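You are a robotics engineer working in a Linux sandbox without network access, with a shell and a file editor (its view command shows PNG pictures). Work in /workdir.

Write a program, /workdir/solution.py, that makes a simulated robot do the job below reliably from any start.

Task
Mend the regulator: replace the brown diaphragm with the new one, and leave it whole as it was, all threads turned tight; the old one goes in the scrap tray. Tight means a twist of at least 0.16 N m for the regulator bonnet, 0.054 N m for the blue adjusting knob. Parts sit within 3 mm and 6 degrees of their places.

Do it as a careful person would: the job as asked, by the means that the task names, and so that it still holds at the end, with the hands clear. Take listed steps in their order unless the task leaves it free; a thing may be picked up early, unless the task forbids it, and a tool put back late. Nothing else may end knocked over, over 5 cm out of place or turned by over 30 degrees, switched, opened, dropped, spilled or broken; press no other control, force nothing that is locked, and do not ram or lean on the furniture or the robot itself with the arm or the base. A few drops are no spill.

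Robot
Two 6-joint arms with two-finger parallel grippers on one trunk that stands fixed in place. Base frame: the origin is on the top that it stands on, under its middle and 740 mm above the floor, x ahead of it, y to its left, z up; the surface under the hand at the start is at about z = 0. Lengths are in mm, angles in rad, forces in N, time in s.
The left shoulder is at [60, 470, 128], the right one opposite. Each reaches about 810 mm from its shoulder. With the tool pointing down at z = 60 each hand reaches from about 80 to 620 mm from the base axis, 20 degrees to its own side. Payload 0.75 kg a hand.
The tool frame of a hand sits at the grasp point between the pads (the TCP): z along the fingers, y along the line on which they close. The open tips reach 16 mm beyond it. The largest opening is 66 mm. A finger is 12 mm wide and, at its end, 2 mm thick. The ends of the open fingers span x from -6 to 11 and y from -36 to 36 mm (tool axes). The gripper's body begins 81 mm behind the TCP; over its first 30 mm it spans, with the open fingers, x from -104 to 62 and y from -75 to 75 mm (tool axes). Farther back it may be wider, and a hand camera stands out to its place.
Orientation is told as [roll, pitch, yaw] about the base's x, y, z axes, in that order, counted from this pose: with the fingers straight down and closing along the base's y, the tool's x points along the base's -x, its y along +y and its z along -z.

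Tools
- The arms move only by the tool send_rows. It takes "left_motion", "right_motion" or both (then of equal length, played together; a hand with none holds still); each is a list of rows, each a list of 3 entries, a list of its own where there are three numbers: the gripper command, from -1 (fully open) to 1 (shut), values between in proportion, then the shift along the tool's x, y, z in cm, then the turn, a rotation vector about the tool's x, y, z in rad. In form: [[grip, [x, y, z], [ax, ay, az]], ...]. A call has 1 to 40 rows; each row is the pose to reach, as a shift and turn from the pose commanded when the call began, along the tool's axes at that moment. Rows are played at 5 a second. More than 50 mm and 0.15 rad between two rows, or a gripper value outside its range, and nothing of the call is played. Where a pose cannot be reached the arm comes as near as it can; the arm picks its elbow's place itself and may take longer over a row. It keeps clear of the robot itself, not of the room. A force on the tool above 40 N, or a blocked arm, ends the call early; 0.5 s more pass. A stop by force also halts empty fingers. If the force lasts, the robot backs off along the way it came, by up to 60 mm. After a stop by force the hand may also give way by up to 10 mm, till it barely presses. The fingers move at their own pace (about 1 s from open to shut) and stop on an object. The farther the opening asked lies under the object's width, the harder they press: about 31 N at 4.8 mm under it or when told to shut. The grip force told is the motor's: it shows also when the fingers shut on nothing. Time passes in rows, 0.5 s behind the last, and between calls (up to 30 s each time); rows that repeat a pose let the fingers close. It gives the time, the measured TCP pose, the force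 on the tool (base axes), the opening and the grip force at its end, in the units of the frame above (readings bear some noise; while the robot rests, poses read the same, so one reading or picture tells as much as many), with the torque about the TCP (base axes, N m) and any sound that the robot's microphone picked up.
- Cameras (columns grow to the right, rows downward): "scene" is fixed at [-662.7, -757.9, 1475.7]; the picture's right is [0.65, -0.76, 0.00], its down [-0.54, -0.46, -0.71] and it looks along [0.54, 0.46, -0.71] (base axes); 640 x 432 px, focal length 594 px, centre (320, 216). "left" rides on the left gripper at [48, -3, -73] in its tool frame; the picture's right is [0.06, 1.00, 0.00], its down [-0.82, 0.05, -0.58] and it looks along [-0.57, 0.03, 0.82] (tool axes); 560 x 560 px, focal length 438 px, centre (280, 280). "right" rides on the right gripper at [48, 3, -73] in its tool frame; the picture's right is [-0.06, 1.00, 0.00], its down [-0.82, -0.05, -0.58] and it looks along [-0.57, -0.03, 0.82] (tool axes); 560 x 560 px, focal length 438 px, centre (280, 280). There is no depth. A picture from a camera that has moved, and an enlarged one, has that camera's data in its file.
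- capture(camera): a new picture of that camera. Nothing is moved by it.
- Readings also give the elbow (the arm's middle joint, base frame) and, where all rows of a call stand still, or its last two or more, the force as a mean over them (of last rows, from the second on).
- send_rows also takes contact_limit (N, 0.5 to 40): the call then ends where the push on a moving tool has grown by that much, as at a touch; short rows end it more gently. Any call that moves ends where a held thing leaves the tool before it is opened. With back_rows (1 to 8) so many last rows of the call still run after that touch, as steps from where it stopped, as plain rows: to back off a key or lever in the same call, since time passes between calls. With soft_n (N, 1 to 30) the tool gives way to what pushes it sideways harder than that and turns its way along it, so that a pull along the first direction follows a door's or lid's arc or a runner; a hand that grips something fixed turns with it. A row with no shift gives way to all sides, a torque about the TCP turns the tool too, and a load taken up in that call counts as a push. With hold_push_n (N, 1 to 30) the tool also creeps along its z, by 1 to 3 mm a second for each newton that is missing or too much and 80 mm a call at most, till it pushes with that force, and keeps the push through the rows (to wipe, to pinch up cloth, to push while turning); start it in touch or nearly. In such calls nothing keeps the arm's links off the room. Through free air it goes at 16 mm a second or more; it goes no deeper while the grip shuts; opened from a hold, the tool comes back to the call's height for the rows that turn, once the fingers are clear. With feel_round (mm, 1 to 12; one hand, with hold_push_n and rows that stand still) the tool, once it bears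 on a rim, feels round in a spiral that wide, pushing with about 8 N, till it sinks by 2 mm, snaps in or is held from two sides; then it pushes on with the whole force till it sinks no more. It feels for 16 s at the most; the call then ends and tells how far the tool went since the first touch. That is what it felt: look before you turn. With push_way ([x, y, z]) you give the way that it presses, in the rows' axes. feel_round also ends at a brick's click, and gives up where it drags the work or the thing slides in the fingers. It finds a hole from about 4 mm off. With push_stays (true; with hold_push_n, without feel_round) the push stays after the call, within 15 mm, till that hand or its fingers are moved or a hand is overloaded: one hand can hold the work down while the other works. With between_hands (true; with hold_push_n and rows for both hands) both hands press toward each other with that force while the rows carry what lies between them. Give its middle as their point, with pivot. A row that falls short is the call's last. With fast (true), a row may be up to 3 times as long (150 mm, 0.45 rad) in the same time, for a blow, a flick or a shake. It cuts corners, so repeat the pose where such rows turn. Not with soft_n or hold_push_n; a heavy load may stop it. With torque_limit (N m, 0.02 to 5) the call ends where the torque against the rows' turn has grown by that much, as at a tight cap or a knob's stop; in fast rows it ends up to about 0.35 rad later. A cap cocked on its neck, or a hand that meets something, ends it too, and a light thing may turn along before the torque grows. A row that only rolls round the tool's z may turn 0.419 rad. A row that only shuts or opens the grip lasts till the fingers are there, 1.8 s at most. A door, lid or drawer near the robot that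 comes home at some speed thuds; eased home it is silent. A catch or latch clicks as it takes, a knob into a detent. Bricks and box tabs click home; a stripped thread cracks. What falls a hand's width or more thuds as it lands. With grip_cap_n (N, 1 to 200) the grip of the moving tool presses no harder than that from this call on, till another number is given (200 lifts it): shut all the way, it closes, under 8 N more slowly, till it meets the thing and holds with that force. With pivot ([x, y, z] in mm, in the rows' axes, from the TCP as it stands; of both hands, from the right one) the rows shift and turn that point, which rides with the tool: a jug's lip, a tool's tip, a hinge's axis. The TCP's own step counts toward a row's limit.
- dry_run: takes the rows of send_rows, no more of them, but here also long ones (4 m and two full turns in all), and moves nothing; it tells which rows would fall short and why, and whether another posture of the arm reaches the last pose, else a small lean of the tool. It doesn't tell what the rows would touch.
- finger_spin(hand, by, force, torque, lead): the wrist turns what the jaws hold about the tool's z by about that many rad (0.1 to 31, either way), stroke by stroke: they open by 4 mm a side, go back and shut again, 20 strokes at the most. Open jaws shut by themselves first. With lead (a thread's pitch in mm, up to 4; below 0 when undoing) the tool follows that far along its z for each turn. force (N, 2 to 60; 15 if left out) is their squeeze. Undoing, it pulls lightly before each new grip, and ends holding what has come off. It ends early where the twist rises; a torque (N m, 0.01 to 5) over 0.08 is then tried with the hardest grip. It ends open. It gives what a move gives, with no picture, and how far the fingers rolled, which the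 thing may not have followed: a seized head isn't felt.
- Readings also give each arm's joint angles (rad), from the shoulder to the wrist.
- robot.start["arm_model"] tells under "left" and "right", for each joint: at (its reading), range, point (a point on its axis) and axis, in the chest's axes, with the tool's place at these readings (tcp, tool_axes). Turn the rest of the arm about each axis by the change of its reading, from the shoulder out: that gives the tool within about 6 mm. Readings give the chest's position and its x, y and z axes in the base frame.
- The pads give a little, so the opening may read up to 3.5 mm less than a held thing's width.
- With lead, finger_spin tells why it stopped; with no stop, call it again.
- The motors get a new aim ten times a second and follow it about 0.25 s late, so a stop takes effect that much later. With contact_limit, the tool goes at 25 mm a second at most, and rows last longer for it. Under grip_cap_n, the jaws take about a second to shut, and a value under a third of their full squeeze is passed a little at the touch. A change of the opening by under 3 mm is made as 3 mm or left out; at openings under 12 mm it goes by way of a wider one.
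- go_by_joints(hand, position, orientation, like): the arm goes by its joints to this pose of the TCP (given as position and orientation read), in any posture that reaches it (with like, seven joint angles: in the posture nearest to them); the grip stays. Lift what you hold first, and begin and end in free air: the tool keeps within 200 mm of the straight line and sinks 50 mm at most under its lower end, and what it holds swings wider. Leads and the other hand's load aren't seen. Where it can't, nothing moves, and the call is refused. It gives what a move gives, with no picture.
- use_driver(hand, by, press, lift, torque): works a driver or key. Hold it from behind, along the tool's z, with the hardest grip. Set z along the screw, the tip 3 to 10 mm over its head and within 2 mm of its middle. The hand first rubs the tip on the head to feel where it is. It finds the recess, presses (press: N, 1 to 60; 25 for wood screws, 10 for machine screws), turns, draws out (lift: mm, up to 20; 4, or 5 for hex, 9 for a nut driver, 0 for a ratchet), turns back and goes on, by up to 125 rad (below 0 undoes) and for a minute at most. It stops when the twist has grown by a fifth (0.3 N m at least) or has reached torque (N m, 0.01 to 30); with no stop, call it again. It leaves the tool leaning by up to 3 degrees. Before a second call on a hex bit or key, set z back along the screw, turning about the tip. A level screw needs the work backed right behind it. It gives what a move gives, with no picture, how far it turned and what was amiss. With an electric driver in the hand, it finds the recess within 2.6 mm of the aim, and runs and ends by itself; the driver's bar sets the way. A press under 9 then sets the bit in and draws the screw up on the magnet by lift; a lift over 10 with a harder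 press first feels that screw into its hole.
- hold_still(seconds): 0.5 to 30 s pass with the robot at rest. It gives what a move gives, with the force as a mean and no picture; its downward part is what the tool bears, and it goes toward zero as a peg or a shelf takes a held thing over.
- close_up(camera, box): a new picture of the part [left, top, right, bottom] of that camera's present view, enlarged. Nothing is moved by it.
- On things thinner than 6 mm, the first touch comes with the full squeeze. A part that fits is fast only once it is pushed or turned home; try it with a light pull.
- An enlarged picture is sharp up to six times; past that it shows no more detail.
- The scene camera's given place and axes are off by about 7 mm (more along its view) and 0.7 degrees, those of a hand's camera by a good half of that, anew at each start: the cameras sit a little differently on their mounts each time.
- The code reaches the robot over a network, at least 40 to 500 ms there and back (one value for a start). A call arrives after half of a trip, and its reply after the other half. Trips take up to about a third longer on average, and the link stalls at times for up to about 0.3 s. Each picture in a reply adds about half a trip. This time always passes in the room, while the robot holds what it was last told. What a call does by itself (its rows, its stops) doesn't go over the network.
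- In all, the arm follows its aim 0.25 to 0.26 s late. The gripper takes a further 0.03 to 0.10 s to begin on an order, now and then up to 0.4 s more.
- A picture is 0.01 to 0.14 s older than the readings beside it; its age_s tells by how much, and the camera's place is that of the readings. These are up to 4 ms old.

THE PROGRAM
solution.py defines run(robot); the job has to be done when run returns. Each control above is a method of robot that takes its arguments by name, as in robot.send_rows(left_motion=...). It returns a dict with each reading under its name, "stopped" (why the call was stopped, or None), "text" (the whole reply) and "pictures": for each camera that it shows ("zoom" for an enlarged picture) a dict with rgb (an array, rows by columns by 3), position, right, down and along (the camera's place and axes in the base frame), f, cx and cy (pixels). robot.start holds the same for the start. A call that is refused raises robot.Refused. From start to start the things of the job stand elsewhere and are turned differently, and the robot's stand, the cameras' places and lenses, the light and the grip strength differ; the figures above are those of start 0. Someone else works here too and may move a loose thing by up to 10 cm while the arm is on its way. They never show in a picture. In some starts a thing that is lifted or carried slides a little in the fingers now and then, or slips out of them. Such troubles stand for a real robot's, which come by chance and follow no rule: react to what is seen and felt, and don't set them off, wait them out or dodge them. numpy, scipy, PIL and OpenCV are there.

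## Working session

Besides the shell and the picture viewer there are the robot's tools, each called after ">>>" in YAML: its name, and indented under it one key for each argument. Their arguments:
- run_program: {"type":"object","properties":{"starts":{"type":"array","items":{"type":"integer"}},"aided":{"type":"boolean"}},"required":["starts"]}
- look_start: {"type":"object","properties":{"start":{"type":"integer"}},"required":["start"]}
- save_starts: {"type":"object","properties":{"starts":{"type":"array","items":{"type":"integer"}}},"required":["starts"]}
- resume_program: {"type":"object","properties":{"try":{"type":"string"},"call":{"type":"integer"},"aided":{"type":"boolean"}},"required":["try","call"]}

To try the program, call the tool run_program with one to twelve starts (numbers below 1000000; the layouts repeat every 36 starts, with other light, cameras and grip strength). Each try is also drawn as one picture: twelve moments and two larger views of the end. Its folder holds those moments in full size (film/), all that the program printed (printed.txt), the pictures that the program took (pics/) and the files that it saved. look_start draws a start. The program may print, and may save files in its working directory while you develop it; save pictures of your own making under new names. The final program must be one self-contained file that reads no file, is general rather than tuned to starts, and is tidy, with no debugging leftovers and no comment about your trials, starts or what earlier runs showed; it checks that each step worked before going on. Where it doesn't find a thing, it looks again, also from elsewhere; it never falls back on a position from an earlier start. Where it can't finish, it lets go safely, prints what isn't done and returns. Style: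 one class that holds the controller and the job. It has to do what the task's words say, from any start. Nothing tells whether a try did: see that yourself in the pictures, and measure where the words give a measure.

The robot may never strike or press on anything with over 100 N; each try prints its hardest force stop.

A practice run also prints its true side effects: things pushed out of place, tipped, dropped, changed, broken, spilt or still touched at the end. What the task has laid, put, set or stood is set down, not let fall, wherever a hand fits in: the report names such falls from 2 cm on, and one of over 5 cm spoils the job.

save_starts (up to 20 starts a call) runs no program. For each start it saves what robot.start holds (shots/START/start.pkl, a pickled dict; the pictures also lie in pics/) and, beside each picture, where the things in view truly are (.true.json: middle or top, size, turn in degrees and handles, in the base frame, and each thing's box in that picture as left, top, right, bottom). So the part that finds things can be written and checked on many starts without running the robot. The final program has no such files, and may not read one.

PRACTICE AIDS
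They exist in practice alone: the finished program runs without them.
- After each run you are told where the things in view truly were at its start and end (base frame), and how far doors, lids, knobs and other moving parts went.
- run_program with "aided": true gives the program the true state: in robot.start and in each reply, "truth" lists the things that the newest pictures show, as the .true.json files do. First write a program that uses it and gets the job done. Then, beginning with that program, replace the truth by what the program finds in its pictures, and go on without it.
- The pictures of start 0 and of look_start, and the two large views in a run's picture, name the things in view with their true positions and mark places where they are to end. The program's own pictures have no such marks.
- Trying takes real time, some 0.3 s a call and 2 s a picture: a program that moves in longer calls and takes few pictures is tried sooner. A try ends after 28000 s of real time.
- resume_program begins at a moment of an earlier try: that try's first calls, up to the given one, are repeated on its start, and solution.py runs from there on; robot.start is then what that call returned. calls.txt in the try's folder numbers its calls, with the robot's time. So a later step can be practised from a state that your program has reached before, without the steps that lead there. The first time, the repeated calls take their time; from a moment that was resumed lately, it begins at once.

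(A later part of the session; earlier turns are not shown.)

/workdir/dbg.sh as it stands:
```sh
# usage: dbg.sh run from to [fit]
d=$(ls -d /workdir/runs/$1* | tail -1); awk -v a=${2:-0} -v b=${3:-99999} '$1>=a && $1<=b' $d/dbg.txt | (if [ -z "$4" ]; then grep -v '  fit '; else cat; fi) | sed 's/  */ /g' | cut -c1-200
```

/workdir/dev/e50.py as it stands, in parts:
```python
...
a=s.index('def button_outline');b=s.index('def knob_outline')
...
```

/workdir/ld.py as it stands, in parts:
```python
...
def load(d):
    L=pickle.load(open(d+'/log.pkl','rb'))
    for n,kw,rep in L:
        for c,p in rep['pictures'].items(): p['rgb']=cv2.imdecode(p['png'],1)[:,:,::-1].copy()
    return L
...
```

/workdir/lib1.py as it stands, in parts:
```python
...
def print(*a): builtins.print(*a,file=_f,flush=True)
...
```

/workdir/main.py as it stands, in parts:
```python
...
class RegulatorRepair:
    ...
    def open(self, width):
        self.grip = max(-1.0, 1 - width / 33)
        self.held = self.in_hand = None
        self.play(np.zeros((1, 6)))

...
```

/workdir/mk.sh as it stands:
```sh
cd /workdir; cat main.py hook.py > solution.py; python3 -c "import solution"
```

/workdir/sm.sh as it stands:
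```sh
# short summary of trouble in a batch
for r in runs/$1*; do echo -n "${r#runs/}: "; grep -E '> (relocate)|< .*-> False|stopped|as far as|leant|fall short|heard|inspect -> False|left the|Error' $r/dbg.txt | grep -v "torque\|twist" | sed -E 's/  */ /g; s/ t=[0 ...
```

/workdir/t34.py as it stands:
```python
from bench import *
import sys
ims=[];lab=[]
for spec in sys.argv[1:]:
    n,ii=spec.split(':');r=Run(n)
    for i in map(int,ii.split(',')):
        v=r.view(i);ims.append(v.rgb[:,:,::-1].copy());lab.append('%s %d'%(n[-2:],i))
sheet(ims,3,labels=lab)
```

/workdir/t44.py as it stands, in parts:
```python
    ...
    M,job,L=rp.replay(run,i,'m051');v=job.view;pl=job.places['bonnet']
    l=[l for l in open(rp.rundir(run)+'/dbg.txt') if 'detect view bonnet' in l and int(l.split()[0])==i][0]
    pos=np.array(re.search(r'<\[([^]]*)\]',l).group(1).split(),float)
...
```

>>> run_program:
  starts: [1031,1032,1033,1034,1035,1036,1037,1038,1039,1040,1041,1042]
  aided: false

```text
start 1031: the program ran to its end; ended at 889 s after 613 calls; force stops 0; side effects: none; picture: runs/053_start1031/film.png
truly, at the start (base frame, mm): new diaphragm middle [280.0, -84.0, 9.0], turned 82.0 degrees; regulator bonnet middle [250.0, 220.0, 84.0], turned -90.0 degrees; blue adjusting knob middle [250.0, 220.0, 129.0], turned -90.0 degrees; scrap tray top [306.0, 62.0, 4.0], turned -148.0 degrees; red hose plug middle [368.0, -460.0, 9.0], turned -90.0 degrees; red hose middle [275.0, -387.0, 5.0]; red hose plug middle [368.0, -315.0, 9.0], turned -90.0 degrees; blue hose plug middle [368.0, -255.0, 9.0], turned -90.0 degrees; hose chart middle [630.0, -550.0, 148.0], turned -90.0 degrees; leaflet middle [567.0, 263.0, 133.0], turned -93.0 degrees;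 work gloves middle [518.0, 626.0, 13.0], turned -170.0 degrees
truly, at the end (base frame, mm): regulator bonnet middle [250.0, 220.0, 84.0], turned -40.0 degrees; blue adjusting knob middle [250.0, 220.0, 129.0], turned -40.0 degrees; brown diaphragm middle [310.0, 62.0, 13.0], turned 165.0 degrees; scrap tray top [306.0, 62.0, 4.0], turned -148.0 degrees; scrap tray middle [306.0, 62.0, 15.0], turned -148.0 degrees; red hose plug middle [368.0, -460.0, 9.0], turned -90.0 degrees; red hose middle [275.0, -387.0, 5.0]; red hose plug middle [368.0, -315.0, 9.0], turned -90.0 degrees; leaflet middle [567.0, 263.0, 133.0], turned -93.0 degrees; blue hose plug middle [368.0, -255.0, 9.0], turned -90.0 degrees; hose chart middle [630.0, -550.0, 148.0], turned -90.0 degrees
The regulator is mended.

start 1032: the program ran to its end; ended at 849 s after 545 calls; force stops 0; side effects: none; picture: runs/053_start1032/film.png
truly, at the start (base frame, mm): new diaphragm middle [183.0, 98.0, 9.0], turned 57.0 degrees; regulator bonnet middle [250.0, 220.0, 84.0], turned -90.0 degrees; blue adjusting knob middle [250.0, 220.0, 129.0], turned -90.0 degrees; scrap tray top [310.0, 70.0, 4.0], turned -106.0 degrees; red hose plug middle [368.0, -460.0, 9.0], turned -90.0 degrees; red hose middle [275.0, -387.0, 5.0]; red hose plug middle [368.0, -315.0, 9.0], turned -90.0 degrees; leaflet middle [513.0, 150.0, 133.0], turned -91.0 degrees; blue hose plug middle [368.0, -255.0, 9.0], turned -90.0 degrees; hose chart middle [630.0, -550.0, 148.0], turned -90.0 degrees; scrap tray middle [310.0, 70.0, 15.0], turned -106.0 degrees
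truly, at the end (base frame, mm): regulator bonnet middle [250.0, 220.0, 84.0], turned -10.0 degrees; blue adjusting knob middle [250.0, 220.0, 129.0], turned -10.0 degrees; brown diaphragm middle [309.0, 69.0, 13.0], turned 131.0 degrees; scrap tray top [310.0, 70.0, 4.0], turned -106.0 degrees; scrap tray middle [310.0, 70.0, 15.0], turned -106.0 degrees; leaflet middle [513.0, 150.0, 133.0], turned -91.0 degrees; red hose plug middle [368.0, -460.0, 9.0], turned -90.0 degrees; red hose middle [275.0, -387.0, 5.0]; red hose plug middle [368.0, -315.0, 9.0], turned -90.0 degrees; blue hose plug middle [368.0, -255.0, 9.0], turned -90.0 degrees; hose chart middle [630.0, -550.0, 148.0], turned -90.0 degrees
The regulator is mended.

start 1033: the program ran to its end; ended at 880 s after 530 calls; force stops 0; side effects: none; picture: runs/053_start1033/film.png
truly, at the start (base frame, mm): new diaphragm middle [274.0, 179.0, 9.0], turned -60.0 degrees; regulator bonnet middle [250.0, 320.0, 84.0], turned -90.0 degrees; blue adjusting knob middle [250.0, 320.0, 129.0], turned -90.0 degrees; scrap tray top [268.0, 18.0, 4.0], turned -107.0 degrees; leaflet middle [539.0, 296.0, 133.0], turned -84.0 degrees; red hose plug middle [368.0, -360.0, 9.0], turned -90.0 degrees; red hose middle [275.0, -287.0, 5.0]; hose chart middle [630.0, -450.0, 148.0], turned -90.0 degrees; work gloves middle [518.0, 726.0, 13.0], turned -170.0 degrees; red hose plug middle [368.0, -215.0, 9.0], turned -90.0 degrees
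truly, at the end (base frame, mm): regulator bonnet middle [250.0, 320.0, 84.0], turned -9.0 degrees; blue adjusting knob middle [250.0, 320.0, 129.0], turned -9.0 degrees; brown diaphragm middle [268.0, 17.0, 13.0], turned 159.0 degrees; scrap tray top [268.0, 18.0, 4.0], turned -107.0 degrees; leaflet middle [539.0, 296.0, 133.0], turned -84.0 degrees; red hose plug middle [368.0, -360.0, 9.0], turned -90.0 degrees; red hose middle [275.0, -287.0, 5.0]; scrap tray middle [268.0, 18.0, 15.0], turned -107.0 degrees; hose chart middle [630.0, -450.0, 148.0], turned -90.0 degrees; red hose plug middle [368.0, -215.0, 9.0], turned -90.0 degrees
The regulator is mended.

start 1034: the program ran to its end; ended at 1127 s after 691 calls; force stops 0; side effects: none; picture: runs/053_start1034/film.png
truly, at the start (base frame, mm): new diaphragm middle [174.0, 82.0, 9.0], turned 166.0 degrees; regulator bonnet middle [300.0, 120.0, 84.0], turned -90.0 degrees; blue adjusting knob middle [300.0, 120.0, 129.0], turned -90.0 degrees; scrap tray top [216.0, -51.0, 4.0], turned -67.0 degrees; red hose middle [325.0, -487.0, 5.0]; leaflet middle [574.0, 159.0, 133.0], turned -83.0 degrees; red hose plug middle [418.0, -415.0, 9.0], turned -90.0 degrees; red hose plug middle [418.0, -560.0, 9.0], turned -90.0 degrees; blue hose plug middle [418.0, -355.0, 9.0], turned -90.0 degrees; scrap tray middle [216.0, -51.0, 15.0], turned -67.0 degrees; work gloves middle [568.0, 526.0, 13.0], turned -170.0 degrees
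truly, at the end (base frame, mm): new diaphragm middle [300.0, 119.0, 66.0], turned -56.0 degrees; green spring middle [299.0, 120.0, 77.0], turned -135.0 degrees; spring button middle [290.0, 198.0, 12.0], turned -115.0 degrees; regulator bonnet middle [226.0, 261.0, 32.0], turned -73.0 degrees; blue adjusting knob middle [226.0, 261.0, 80.0], turned -73.0 degrees; brown diaphragm middle [216.0, -51.0, 13.0], turned 167.0 degrees; scrap tray top [216.0, -51.0, 4.0], turned -67.0 degrees; red hose middle [325.0, -487.0, 5.0]; leaflet middle [574.0, 159.0, 133.0], turned -83.0 degrees; red hose plug middle [418.0, -415.0, 9.0], turned -90.0 degrees; red hose plug middle [418.0, -560.0, 9.0], turned -90.0 degrees; blue hose plug middle [418.0, -355.0, 9.0], turned -90.0 degrees; scrap tray middle [216.0, -51.0, 15.0], turned -67.0 degrees
Stopped: the spring button could not be put in its place. Not done: put back the spring button; put back and tighten the bonnet; tighten the knob.

start 1035: the program ran to its end; ended at 1076 s after 572 calls; force stops 0; side effects: none; picture: runs/053_start1035/film.png
truly, at the start (base frame, mm): new diaphragm middle [302.0, -123.0, 9.0], turned -154.0 degrees; regulator bonnet middle [250.0, 70.0, 84.0], turned -90.0 degrees; blue adjusting knob middle [250.0, 70.0, 129.0], turned -90.0 degrees; scrap tray top [131.0, 88.0, 4.0], turned 153.0 degrees; scrap tray middle [131.0, 88.0, 15.0], turned 153.0 degrees; leaflet middle [558.0, 45.0, 133.0], turned -84.0 degrees; work gloves middle [518.0, 476.0, 13.0], turned -170.0 degrees; blue hose plug middle [368.0, -405.0, 9.0], turned -90.0 degrees
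truly, at the end (base frame, mm): regulator bonnet middle [250.0, 70.0, 84.0], turned 55.0 degrees; blue adjusting knob middle [250.0, 70.0, 129.0], turned 55.0 degrees; brown diaphragm middle [133.0, 87.0, 13.0], turned 75.0 degrees; scrap tray top [131.0, 87.0, 4.0], turned 153.0 degrees; scrap tray middle [131.0, 87.0, 15.0], turned 153.0 degrees; red hose middle [275.0, -537.0, 5.0]; red hose plug middle [368.0, -465.0, 9.0], turned -90.0 degrees; blue hose plug middle [368.0, -405.0, 9.0], turned -90.0 degrees; red hose plug middle [368.0, -610.0, 9.0], turned -90.0 degrees; leaflet middle [558.0, 45.0, 133.0], turned -84.0 degrees
The regulator is mended.

start 1036: the program ran to its end; ended at 821 s after 539 calls; force stops 0; side effects: none; picture: runs/053_start1036/film.png
truly, at the start (base frame, mm): new diaphragm middle [210.0, -66.0, 9.0], turned -143.0 degrees; regulator bonnet middle [250.0, 70.0, 84.0], turned -90.0 degrees; blue adjusting knob middle [250.0, 70.0, 129.0], turned -90.0 degrees; scrap tray top [347.0, -117.0, 4.0], turned -104.0 degrees; scrap tray middle [347.0, -117.0, 15.0], turned -104.0 degrees; leaflet middle [556.0, 61.0, 133.0], turned -91.0 degrees; blue hose plug middle [368.0, -405.0, 9.0], turned -90.0 degrees; red hose plug middle [368.0, -465.0, 9.0], turned -90.0 degrees
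truly, at the end (base frame, mm): regulator bonnet middle [250.0, 70.0, 84.0], turned 150.0 degrees; blue adjusting knob middle [250.0, 70.0, 129.0], turned 150.0 degrees; brown diaphragm middle [347.0, -120.0, 13.0], turned -143.0 degrees; scrap tray top [347.0, -117.0, 4.0], turned -104.0 degrees; red hose middle [275.0, -537.0, 5.0]; red hose plug middle [368.0, -465.0, 9.0], turned -90.0 degrees; blue hose plug middle [368.0, -405.0, 9.0], turned -90.0 degrees; red hose plug middle [368.0, -610.0, 9.0], turned -90.0 degrees; scrap tray middle [347.0, -117.0, 15.0], turned -104.0 degrees; leaflet middle [556.0, 61.0, 133.0], turned -91.0 degrees; hose chart middle [630.0, -700.0, 148.0], turned -90.0 degrees
The regulator is mended.

start 1037: the program ran to its end; ended at 1007 s after 544 calls; force stops 0; side effects: none; picture: runs/053_start1037/film.png
truly, at the start (base frame, mm): new diaphragm middle [378.0, 172.0, 9.0], turned -12.0 degrees; regulator bonnet middle [300.0, 320.0, 84.0], turned -90.0 degrees; blue adjusting knob middle [300.0, 320.0, 129.0], turned -90.0 degrees; scrap tray top [337.0, -6.0, 4.0], turned -121.0 degrees; red hose plug middle [418.0, -360.0, 9.0], turned -90.0 degrees; red hose middle [325.0, -287.0, 5.0]; red hose plug middle [418.0, -215.0, 9.0], turned -90.0 degrees; hose chart middle [680.0, -450.0, 148.0], turned -90.0 degrees; leaflet middle [603.0, 281.0, 133.0], turned -97.0 degrees
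truly, at the end (base frame, mm): regulator bonnet middle [300.0, 320.0, 84.0], turned 23.0 degrees; blue adjusting knob middle [300.0, 320.0, 129.0], turned 23.0 degrees; brown diaphragm middle [335.0, -7.0, 13.0], turned 164.0 degrees; scrap tray top [337.0, -6.0, 4.0], turned -121.0 degrees; leaflet middle [603.0, 281.0, 133.0], turned -97.0 degrees; red hose plug middle [418.0, -360.0, 9.0], turned -90.0 degrees; red hose middle [325.0, -287.0, 5.0]; scrap tray middle [337.0, -6.0, 15.0], turned -121.0 degrees; red hose plug middle [418.0, -215.0, 9.0], turned -90.0 degrees; hose chart middle [680.0, -450.0, 148.0], turned -90.0 degrees
The regulator is mended.

start 1038: the program ran to its end; ended at 847 s after 582 calls; force stops 0; side effects: none; picture: runs/053_start1038/film.png
truly, at the start (base frame, mm): new diaphragm middle [140.0, 35.0, 9.0], turned -149.0 degrees; regulator bonnet middle [200.0, 120.0, 84.0], turned -90.0 degrees; blue adjusting knob middle [200.0, 120.0, 129.0], turned -90.0 degrees; scrap tray top [247.0, -130.0, 4.0], turned -57.0 degrees; red hose plug middle [318.0, -415.0, 9.0], turned -90.0 degrees; leaflet middle [512.0, 71.0, 133.0], turned -91.0 degrees; red hose plug middle [318.0, -560.0, 9.0], turned -90.0 degrees; red hose middle [225.0, -487.0, 5.0]; blue hose plug middle [318.0, -355.0, 9.0], turned -90.0 degrees; work gloves middle [468.0, 526.0, 13.0], turned -170.0 degrees; hose chart middle [580.0, -650.0, 148.0], turned -90.0 degrees
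truly, at the end (base frame, mm): regulator bonnet middle [200.0, 120.0, 84.0], turned 67.0 degrees; blue adjusting knob middle [200.0, 120.0, 129.0], turned 67.0 degrees; brown diaphragm middle [246.0, -132.0, 13.0], turned 151.0 degrees; scrap tray top [247.0, -130.0, 4.0], turned -57.0 degrees; red hose plug middle [318.0, -415.0, 9.0], turned -90.0 degrees; red hose plug middle [318.0, -560.0, 9.0], turned -90.0 degrees; red hose middle [225.0, -487.0, 5.0]; blue hose plug middle [318.0, -355.0, 9.0], turned -90.0 degrees; leaflet middle [512.0, 71.0, 133.0], turned -91.0 degrees; scrap tray middle [247.0, -130.0, 15.0], turned -57.0 degrees; hose chart middle [580.0, -650.0, 148.0], turned -90.0 degrees
The regulator is mended.

start 1039: the program ran to its end; ended at 888 s after 524 calls; force stops 0; side effects: none; picture: runs/053_start1039/film.png
truly, at the start (base frame, mm): new diaphragm middle [246.0, 133.0, 9.0], turned 6.0 degrees; regulator bonnet middle [300.0, 270.0, 84.0], turned -90.0 degrees; blue adjusting knob middle [300.0, 270.0, 129.0], turned -90.0 degrees; scrap tray top [298.0, -36.0, 4.0], turned -79.0 degrees; red hose plug middle [418.0, -410.0, 9.0], turned -90.0 degrees; red hose middle [325.0, -337.0, 5.0]; leaflet middle [603.0, 307.0, 133.0], turned -82.0 degrees; red hose plug middle [418.0, -265.0, 9.0], turned -90.0 degrees; blue hose plug middle [418.0, -205.0, 9.0], turned -90.0 degrees; hose chart middle [680.0, -500.0, 148.0], turned -90.0 degrees
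truly, at the end (base frame, mm): regulator bonnet middle [300.0, 270.0, 84.0], turned -11.0 degrees; blue adjusting knob middle [300.0, 270.0, 129.0], turned -11.0 degrees; brown diaphragm middle [301.0, -38.0, 13.0], turned 159.0 degrees; scrap tray top [298.0, -36.0, 4.0], turned -79.0 degrees; red hose plug middle [418.0, -410.0, 9.0], turned -90.0 degrees; leaflet middle [603.0, 307.0, 133.0], turned -82.0 degrees; red hose middle [325.0, -337.0, 5.0]; red hose plug middle [418.0, -265.0, 9.0], turned -90.0 degrees; scrap tray middle [298.0, -36.0, 15.0], turned -79.0 degrees; blue hose plug middle [418.0, -205.0, 9.0], turned -90.0 degrees; hose chart middle [680.0, -500.0, 148.0], turned -90.0 degrees
The regulator is mended.

start 1040: the program ran to its end; ended at 946 s after 593 calls; force stops 0; side effects: none; picture: runs/053_start1040/film.png
truly, at the start (base frame, mm): new diaphragm middle [118.0, 80.0, 9.0], turned 30.0 degrees; regulator bonnet middle [200.0, 320.0, 84.0], turned -90.0 degrees; blue adjusting knob middle [200.0, 320.0, 129.0], turned -90.0 degrees; scrap tray top [267.0, 80.0, 4.0], turned -114.0 degrees; red hose plug middle [318.0, -360.0, 9.0], turned -90.0 degrees; leaflet middle [491.0, 256.0, 133.0], turned -101.0 degrees; hose chart middle [580.0, -450.0, 148.0], turned -90.0 degrees; red hose middle [225.0, -287.0, 5.0]; red hose plug middle [318.0, -215.0, 9.0], turned -90.0 degrees; scrap tray middle [267.0, 80.0, 15.0], turned -114.0 degrees
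truly, at the end (base frame, mm): regulator bonnet middle [200.0, 320.0, 84.0], turned -10.0 degrees; blue adjusting knob middle [200.0, 320.0, 129.0], turned -10.0 degrees; brown diaphragm middle [269.0, 80.0, 13.0], turned 162.0 degrees; scrap tray top [267.0, 80.0, 4.0], turned -114.0 degrees; red hose plug middle [318.0, -360.0, 9.0], turned -90.0 degrees; leaflet middle [491.0, 256.0, 133.0], turned -101.0 degrees; hose chart middle [580.0, -450.0, 148.0], turned -90.0 degrees; scrap tray middle [267.0, 80.0, 15.0], turned -114.0 degrees; red hose middle [225.0, -287.0, 5.0]; red hose plug middle [318.0, -215.0, 9.0], turned -90.0 degrees
The regulator is mended.

start 1041: the program ran to its end; ended at 913 s after 548 calls; force stops 0; side effects: none; picture: runs/053_start1041/film.png
truly, at the start (base frame, mm): new diaphragm middle [212.0, 225.0, 9.0], turned 62.0 degrees; regulator bonnet middle [250.0, 320.0, 84.0], turned -90.0 degrees; blue adjusting knob middle [250.0, 320.0, 129.0], turned -90.0 degrees; scrap tray top [196.0, 94.0, 4.0], turned -128.0 degrees; leaflet middle [465.0, 360.0, 133.0], turned -73.0 degrees; red hose plug middle [368.0, -360.0, 9.0], turned -90.0 degrees; red hose middle [275.0, -287.0, 5.0]; hose chart middle [630.0, -450.0, 148.0], turned -90.0 degrees; red hose plug middle [368.0, -215.0, 9.0], turned -90.0 degrees; work gloves middle [518.0, 726.0, 13.0], turned -170.0 degrees
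truly, at the end (base frame, mm): regulator bonnet middle [250.0, 320.0, 84.0], turned 26.0 degrees; blue adjusting knob middle [250.0, 320.0, 129.0], turned 26.0 degrees; brown diaphragm middle [195.0, 93.0, 13.0], turned 153.0 degrees; scrap tray top [196.0, 94.0, 4.0], turned -128.0 degrees; leaflet middle [465.0, 360.0, 133.0], turned -73.0 degrees; red hose plug middle [368.0, -360.0, 9.0], turned -90.0 degrees; scrap tray middle [196.0, 94.0, 15.0], turned -128.0 degrees; red hose middle [275.0, -287.0, 5.0]; hose chart middle [630.0, -450.0, 148.0], turned -90.0 degrees; red hose plug middle [368.0, -215.0, 9.0], turned -90.0 degrees
The regulator is mended.

start 1042: the program ran to its end; ended at 1138 s after 575 calls; force stops 0; side effects: none; picture: runs/053_start1042/film.png
truly, at the start (base frame, mm): new diaphragm middle [113.0, 33.0, 9.0], turned -154.0 degrees; regulator bonnet middle [250.0, 270.0, 84.0], turned -90.0 degrees; blue adjusting knob middle [250.0, 270.0, 129.0], turned -90.0 degrees; scrap tray top [263.0, 122.0, 4.0], turned 42.0 degrees; red hose plug middle [368.0, -410.0, 9.0], turned -90.0 degrees; leaflet middle [477.0, 192.0, 133.0], turned -92.0 degrees; red hose middle [275.0, -337.0, 5.0]; red hose plug middle [368.0, -265.0, 9.0], turned -90.0 degrees; scrap tray middle [263.0, 122.0, 15.0], turned 42.0 degrees; hose chart middle [630.0, -500.0, 148.0], turned -90.0 degrees; blue hose plug middle [368.0, -205.0, 9.0], turned -90.0 degrees
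truly, at the end (base frame, mm): regulator bonnet middle [250.0, 270.0, 84.0], turned 54.0 degrees; blue adjusting knob middle [250.0, 270.0, 129.0], turned 54.0 degrees; brown diaphragm middle [265.0, 121.0, 13.0], turned -148.0 degrees; scrap tray top [263.0, 122.0, 4.0], turned 42.0 degrees; scrap tray middle [263.0, 122.0, 15.0], turned 42.0 degrees; leaflet middle [477.0, 192.0, 133.0], turned -92.0 degrees; red hose plug middle [368.0, -410.0, 9.0], turned -90.0 degrees; red hose middle [275.0, -337.0, 5.0]; red hose plug middle [368.0, -265.0, 9.0], turned -90.0 degrees; hose chart middle [630.0, -500.0, 148.0], turned -90.0 degrees; blue hose plug middle [368.0, -205.0, 9.0], turned -90.0 degrees
The regulator is mended.
```

View /workdir/runs/053_start1034/film.png

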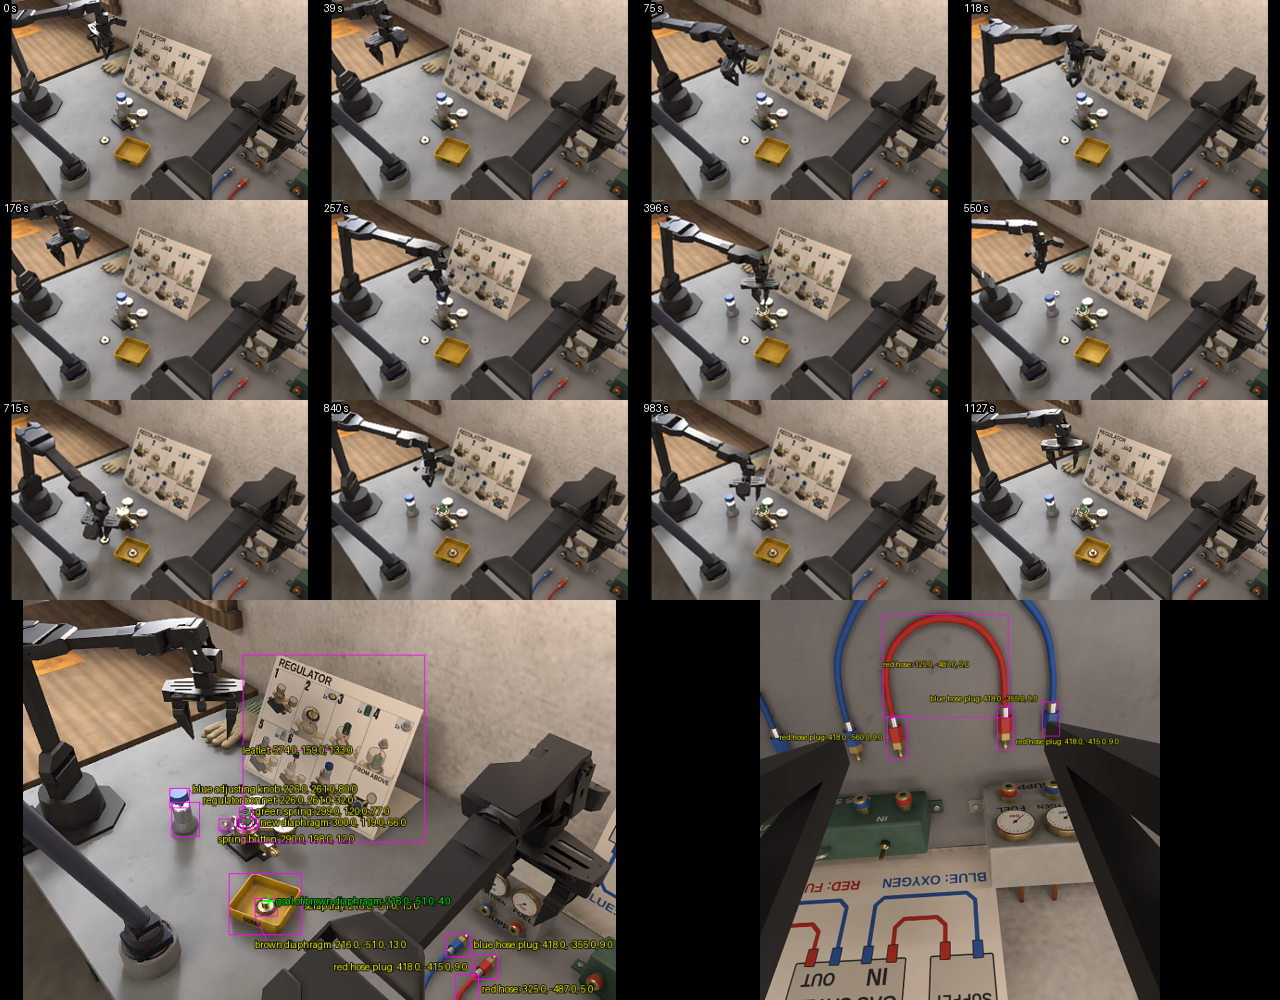

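```bash
cd /workdir && cp main.py old/main_053.py && sh mk.sh && ls runs/053_start1034/pics | wc -l
```

```text
230
```

>>> run_program:
  starts: [1034]
  aided: true

```text
start 1034: the program ran to its end; ended at 1092 s after 627 calls; force stops 0; side effects: none; picture: runs/054_start1034/film.png
truly, at the start (base frame, mm): new diaphragm middle [174.0, 82.0, 9.0], turned 166.0 degrees; regulator bonnet middle [300.0, 120.0, 84.0], turned -90.0 degrees; blue adjusting knob middle [300.0, 120.0, 129.0], turned -90.0 degrees; scrap tray top [216.0, -51.0, 4.0], turned -67.0 degrees; red hose middle [325.0, -487.0, 5.0]; leaflet middle [574.0, 159.0, 133.0], turned -83.0 degrees; red hose plug middle [418.0, -415.0, 9.0], turned -90.0 degrees; red hose plug middle [418.0, -560.0, 9.0], turned -90.0 degrees; blue hose plug middle [418.0, -355.0, 9.0], turned -90.0 degrees; scrap tray middle [216.0, -51.0, 15.0], turned -67.0 degrees; work gloves middle [568.0, 526.0, 13.0], turned -170.0 degrees
truly, at the end (base frame, mm): regulator bonnet middle [300.0, 120.0, 84.0], turned -38.0 degrees; blue adjusting knob middle [300.0, 120.0, 129.0], turned -38.0 degrees; brown diaphragm middle [215.0, -53.0, 13.0], turned 158.0 degrees; scrap tray top [216.0, -51.0, 4.0], turned -67.0 degrees; scrap tray middle [216.0, -51.0, 15.0], turned -67.0 degrees; red hose middle [325.0, -487.0, 5.0]; leaflet middle [574.0, 159.0, 133.0], turned -83.0 degrees; red hose plug middle [418.0, -415.0, 9.0], turned -90.0 degrees; red hose plug middle [418.0, -560.0, 9.0], turned -90.0 degrees; blue hose plug middle [418.0, -355.0, 9.0], turned -90.0 degrees
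The regulator is mended.
calls 628 t 1091.4 cpu 78 MB 381
```

```bash
cd /workdir && sh sm.sh 054 900; head -3 runs/053_start1034/calls.txt | cut -c1-200; awk '$1+0>=425' runs/053_start1034/calls.txt | cut -c1-90 | grep -n "" | awk 'NR%1==0' | head -5; ls runs/053_start1034/pics | tail -5; ls runs/053_start1034
```

```text
054_start1034:  317 > relocate new ; 320 < pick -> False ; 408 > relocate spring button; 411 < pick -> False ; 417 > relocate spring button; 421 < pick -> False ; 429 > relocate spring button; 435 < pick -> False ; 443 > relocate spring button; 449 < pick -> False ;
1 0.9 s go_by_joints
2 1.2 s dry_run
3 5.3 s send_rows
1:425 730.4 s send_rows
2:426 730.7 s capture
3:427 732.4 s send_rows
4:428 733.4 s send_rows
5:429 734.3 s send_rows
705_left.png
722_left.json
722_left.png
739_left.json
739_left.png
calls.txt
film
film.png
pics
printed.txt
solution.py
```

```bash
cd /workdir && f(){ sh dbg.sh $1 $2 $3 | grep -E "TRUE ($4)|^ *[0-9]+ [<>]|detect|inspect|!!|choose" | sed 's/detect view//; s/spring button/B/g' | cut -c1-140; echo; }; f 054_start1034 400 500 "spring b" | head -80; ls runs/053_start1034/pics/*.png | sed 's/.*pics.//; s/_left.png//' | tail -75 | tr '\n' ' '; grep capture runs/053_start1034/calls.txt | tail -75 | awk '{printf "%s ",$1}'
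```

```text
 400 choose -> <[299.4 371.1 28.5] t-0.0 y-22> 
 407  B <[299.4 371. 0.5] t0.2 y-23> 40 -> None 
 408 > relocate B t=647.3
 411  B <[299.4 371. 0.5] t0.2 y-23> 130 -> <[299.6 370.2 0.3] t1.0 y0> 
 411 < relocate -> None 
 411 < pick -> False 
 411 > pick B t=651.2
 413 choose -> <[299.3 370.3 28.3] t-0.0 y29> 
 416  B <[299.6 370.2 0.3] t1.0 y0> 40 -> None 
 417 > relocate B t=670.5
 421  B <[299.6 370.2 0.3] t1.0 y0> 130 -> <[299.6 370.1 -0.5] t0.7 y0> 
 421 < relocate -> None 
 421 < pick -> False 
 421 > pick B t=677.3
 423 choose -> <[299.5 370.3 27.5] t-0.0 y81> 
 428  B <[299.6 370.1 -0.5] t0.7 y0> 40 -> None 
 429 > relocate B t=699.8
 435  B <[299.6 370.1 -0.5] t0.7 y0> 130 -> <[299.6 370. -0.2] t0.7 y0> 
 435 < relocate -> None 
 435 < pick -> False 
 435 > pick B t=710.6
 437 choose -> <[299.4 370.1 27.8] t-0.0 y132> 
 442  B <[299.6 370. -0.2] t0.7 y0> 40 -> None 
 443 > relocate B t=736.3
 449  B <[299.6 370. -0.2] t0.7 y0> 130 -> <[299.3 370. 0.2] t0.8 y0> 
 449 < relocate -> None 
 449 < pick -> False 
 449 > pick B t=750.0
 451 choose -> <[299.1 370.8 28.7] t-4.0 y-91> 
 456  B <[299.3 370. 0.2] t0.8 y0> 40 -> <[299. 370.8 0.3] t0.5 y-0> 
 459  B <[299. 370.8 0.3] t0.5 y-0> 40 -> <[299. 371.1 0.4] t0.4 y-0> 
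 460 TRUE B [306.0, 370.0, 10.0] tilt 1 [0.0, 20.0]
 462 TRUE B [307.0, 369.0, 21.0] tilt 1 [10.0, 31.0]
 462 < pick -> True 
 463 inspect -> True in_hand [ 0.73 0.12 27.85] axis [-3.3 0.4] place <[301.5 369.9 11.7] t0.7 y-92>
 463 > install B t=777.3
 465 TRUE B [307.0, 370.0, 115.0] tilt 1 [105.0, 126.0]
 467 TRUE B [305.0, 308.0, 117.0] tilt 2 [107.0, 128.0]
 469 TRUE B [302.0, 183.0, 119.0] tilt 2 [109.0, 129.0]
 471 TRUE B [300.0, 120.0, 121.0] tilt 0 [111.0, 131.0]
 472 inspect -> True in_hand [ 0.92 0.17 27.73] axis [-3.7 0.3] place <[295.5 121.2 110.6] t0.3 y1>
 473 TRUE B [300.0, 119.0, 110.0] tilt 1 [100.0, 120.0]
 474 TRUE B [300.0, 119.0, 107.0] tilt 1 [97.0, 117.0]
 475 inspect -> True in_hand [ 0.81 0.2 27.95] axis [-3.6 0.3] place <[296.4 120.8 96.6] t0.2 y1>
 476 TRUE B [300.0, 119.0, 105.0] tilt 0 [95.0, 115.0]
 477 TRUE B [300.0, 119.0, 103.0] tilt 0 [93.0, 113.0]
 478 TRUE B [300.0, 120.0, 102.0] tilt 0 [91.0, 112.0]
 479 TRUE B [300.0, 120.0, 100.0] tilt 0 [89.0, 110.0]
 480 TRUE B [300.0, 119.0, 99.0] tilt 1 [89.0, 109.0]
 481 TRUE B [300.0, 119.0, 98.0] tilt 0 [88.0, 109.0]
 483 inspect -> True in_hand [ 0.85 0.2 27.7 ] axis [-3.4 0.2] place <[295.9 120.5 88. ] t0.8 y1>
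 483 > release B t=805.7
 484 TRUE B [300.0, 118.0, 98.0] tilt 0 [88.0, 108.0]
 485 TRUE B [300.0, 118.0, 97.0] tilt 0 [87.0, 107.0]
 487  B <[295.8 120.7 88. ] t0.8 y1> 40 -> <[296.1 119.7 87.3] t0.0 y0> 
 487 < release -> <[296.1 119.7 87.3] t0.0 y0> 
 487 < install -> True 
 487 < bring -> None 
 487 > close_bonnet t=810.4
 487 > bring bonnet g t=810.4
 487 > pick bonnet t=810.4
 489 choose -> <[219.5 260.9 54.1] t-0.0 y-53> 
 492  bonnet <[219.5 261. 1.1] t0.1 y-52> 40 -> <[219.5 261. 1.1] t0.1 y-52> 
 496  bonnet <[219.5 261. 1.1] t0.1 y-52> 40 -> <[219.8 261.2 0.4] t0.1 y-52> 
 499 < pick -> True 
 500 inspect -> True in_hand [-1.19 -0.01 51.89] axis [1. 0.1] place <[220. 261.5 11.5] t0.3 y-53>
 500 > install bonnet t=828.0

251 258 261 264 266 274 276 286 290 294 300 306 313 321 329 336 342 346 348 350 355 357 367 377 381 383 385 395 397 408 418 422 424 426 433 437 443 449 452 456 461 464 467 469 475 479 488 491 495 506 509 511 513 521 525 529 534 537 542 551 558 560 562 573 581 593 608 625 640 657 672 690 705 722 739 214 221 224 226 228 236 238 247 251 255 260 265 272 279 286 293 298 302 304 306 311 313 322 332 336 338 340 349 351 362 371 375 377 379 386 389 395 401 404 408 413 416 418 420 426 430 439 442 446 456 459 461 463 471 475 479 483 486 491 500 507 509 511 521 529 540 555 571 586 602 617 634 649 666 682 
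```

```bash
cd /workdir && python3 t34.py 054_start1034:407,416,428,442,456,411; sh dbg.sh 054_start1034 407 407 fit | cut -c1-100 | head -8; sh dbg.sh 054_start1034 416 416 fit | cut -c1-100 | head -4; sh dbg.sh 054_start1034 428 428 fit | cut -c1-100 | head -4; sh dbg.sh 054_start1034 442 442 fit | cut -c1-100 | head -4;  sh dbg.sh 054_start1034 456 456 fit | cut -c1-100 | head -4
```

```text
 407 fit <lambd fit(<[299.3 370.7 0.3] t0.2 y-23> 65 0.55)
 407 fit <lambd fit(<[299.4 370.7 0.2] t0.3 y0> 64 0.54)
 407 fit <lambd fit(<[299.1 371. 19.2] t-2.0 y-45> 52 0.37)
 407 fit <lambd fit(<[291.6 369.6 1.8] t45.7 y-2> 43 0.32)
 407 fit <lambd fit(<[291.8 377.2 9.3] t45.5 y10> 36 0.27)
 407 fit <lambd fit(<[293. 368.4 0.2] t39.2 y-3> 39 0.31)
 407 fit <lambd fit(<[292.6 375.5 4.4] t44.6 y8> 41 0.31)
 407 fit <lambd fit(<[291.3 371.3 3. ] t45.1 y2> 41 0.31)
 416 fit <lambd fit(<[299.9 371.1 0.4] t0.5 y0> 92 0.77)
 416 fit <lambd fit(<[299.9 371.1 0.4] t0.5 y0> 92 0.77)
 416 fit <lambd fit(<[299.9 371.2 17.4] t-2.5 y-45> 92 0.66)
 416 fit <lambd fit(<[302.9 374.7 2.9] t40.7 y-8> 59 0.50)
 428 fit <lambd fit(<[299.8 371.6 0.3] t0.1 y0> 87 0.73)
 428 fit <lambd fit(<[299.8 371.6 0.3] t0.1 y-0> 87 0.73)
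 428 fit <lambd fit(<[299.8 371.7 17.6] t-3.4 y-45> 80 0.57)
 428 fit <lambd fit(<[301.4 376.1 2.5] t40.9 y-4> 59 0.50)
 442 fit <lambd fit(<[299.3 371.8 0.3] t0.4 y0> 88 0.75)
 442 fit <lambd fit(<[299.3 371.8 0.3] t0.4 y-0> 88 0.75)
 442 fit <lambd fit(<[299. 372. 17.4] t-3.9 y-45> 82 0.58)
 442 fit <lambd fit(<[296.1 375.8 3. ] t42.4 y8> 52 0.44)
 456 fit <lambd fit(<[299. 370.8 0.3] t0.5 y-0> 98 0.82)
 456 detect view spring button <[299.3 370. 0.2] t0.8 y0> 40 -> <[299. 370.8 0.3] t0.5 y-0> 
 456 settle -> True n=0 at <[299.8 372.1 55.1] t-4.3 y-91> err [-0.7 1.3 -0.3] F[1.8, -0.4, 5.4]
```

View /workdir/v/a.jpg

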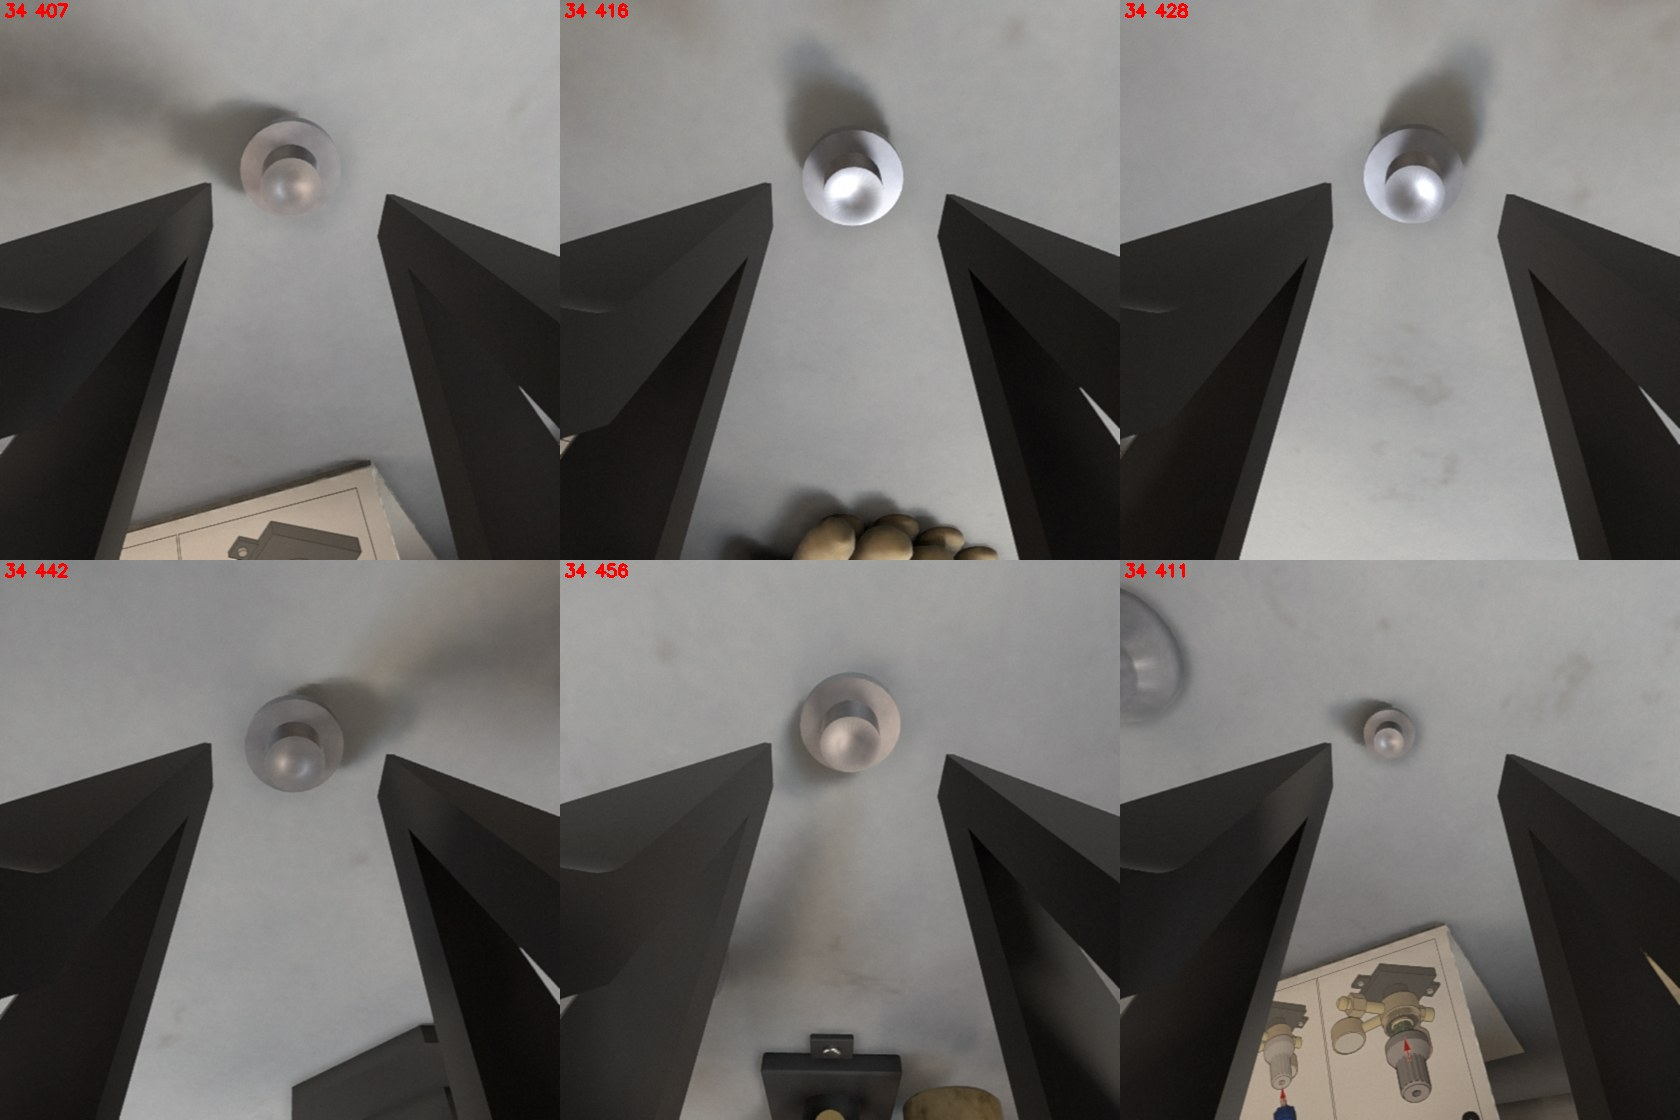

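```bash
cd /workdir && cat > t45.py <<'E'
import cv2,sys,numpy as np,glob
d='runs/%s/pics/'%sys.argv[1]
ims=[]
for n in sys.argv[2].split(','):
    im=cv2.imread(d+'%03d_left.png'%int(n));im=cv2.resize(im,(336,336),interpolation=cv2.INTER_AREA);cv2.putText(im,n,(4,16),0,.6,(0,0,255),2);ims.append(im)
while len(ims)%5: ims.append(0*ims[0])
cv2.imwrite('v/a.jpg',np.vstack([np.hstack(ims[i:i+5]) for i in range(0,len(ims),5)]))
E
python3 t45.py 053_start1034 479,488,491,495,506,509,511,513,521,525,529,534,537,542,551,558,560,562,573,581
```

```text
(no output)
```

View /workdir/v/a.jpg

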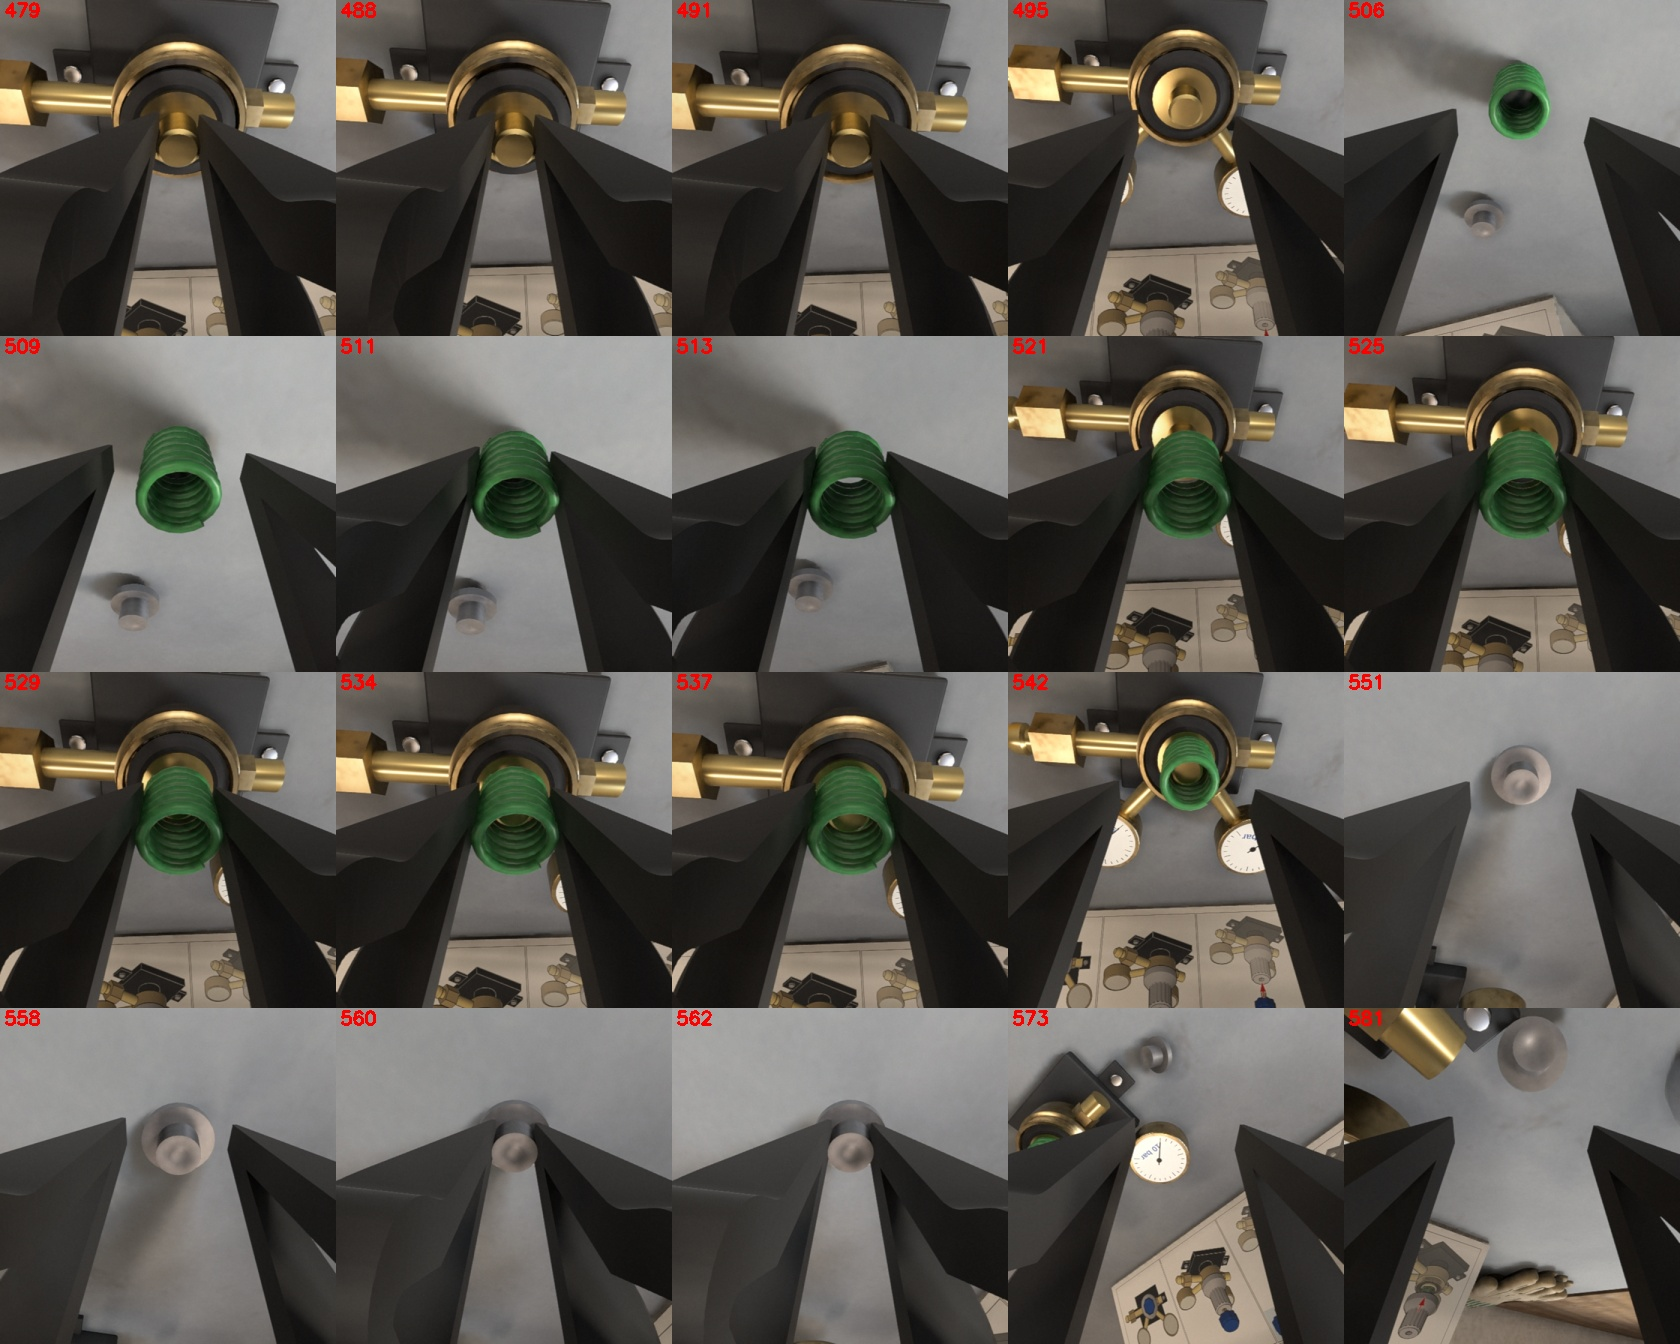

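```bash
cd /workdir && python3 t45.py 053_start1034 581,593,608,625,640,657,672,690,705,722,739; python3 - <<'E'
import json,numpy as np
for n in (573,581,593,608,625,640,657,672,690,705,722,739):
    j=json.load(open('runs/053_start1034/pics/%03d_left.json'%n));print(n,np.round(j['position']),np.round(j['along'],2),np.round(j['right'],2))
E
awk '$1>=511 && $1<=560{printf "%s:%s:%s ",$1,$2,substr($4,1,4)}' runs/053_start1034/calls.txt
```

```text
573 [279. 256. 235.] [ 0.49 -0.37 -0.79] [ 0.58  0.81 -0.02]
581 [253. 144. 110.] [ 0.48  0.65 -0.6 ] [-0.83  0.55 -0.07]
593 [316. 238. 132.] [-0.29 -0.52 -0.8 ] [ 0.84 -0.53  0.04]
608 [263. 156. 130.] [ 0.32  0.45 -0.83] [-0.84  0.54 -0.03]
625 [314. 236. 127.] [-0.3  -0.51 -0.81] [ 0.84 -0.54  0.03]
640 [264. 155. 131.] [ 0.32  0.45 -0.83] [-0.84  0.54 -0.03]
657 [315. 237. 130.] [-0.3  -0.51 -0.81] [ 0.84 -0.54  0.03]
672 [263. 155. 130.] [ 0.32  0.45 -0.83] [-0.84  0.54 -0.03]
690 [314. 237. 130.] [-0.3  -0.51 -0.81] [ 0.84 -0.54  0.03]
705 [262. 157. 130.] [ 0.32  0.46 -0.83] [-0.85  0.53 -0.03]
722 [316. 238. 128.] [-0.3  -0.51 -0.81] [ 0.84 -0.54  0.03]
739 [262. 157. 132.] [ 0.31  0.46 -0.83] [-0.85  0.53 -0.03]
511:830.9:capt 512:831.3:dry_ 513:834.1:send 514:834.4:dry_ 515:839.8:send 516:841.2:send 517:842.1:send 518:842.9:dry_ 519:844.2:send 520:845.6:send 521:845.8:capt 522:847.9:send 523:848.2:dry_ 524:848.5:dry_ 525:854.0:send 526:854.3:dry_ 527:859.6:send 528:861.4:send 529:861.6:capt 530:864.0:send 531:864.3:dry_ 532:865.7:send 533:866.0:dry_ 534:871.5:send 535:871.8:dry_ 536:877.2:send 537:877.4:dry_ 538:882.6:send 539:884.3:send 540:884.6:capt 541:885.7:send 542:888.1:send 543:889.2:send 544:891.6:send 545:892.5:send 546:892.9:dry_ 547:894.2:send 548:894.5:dry_ 549:898.9:send 550:899.1:dry_ 551:903.3:send 552:903.5:dry_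 553:907.7:send 554:909.3:send 555:909.5:capt 556:912.0:send 557:913.0:send 558:914.0:send 559:914.2:dry_ 560:916.8:send 
```

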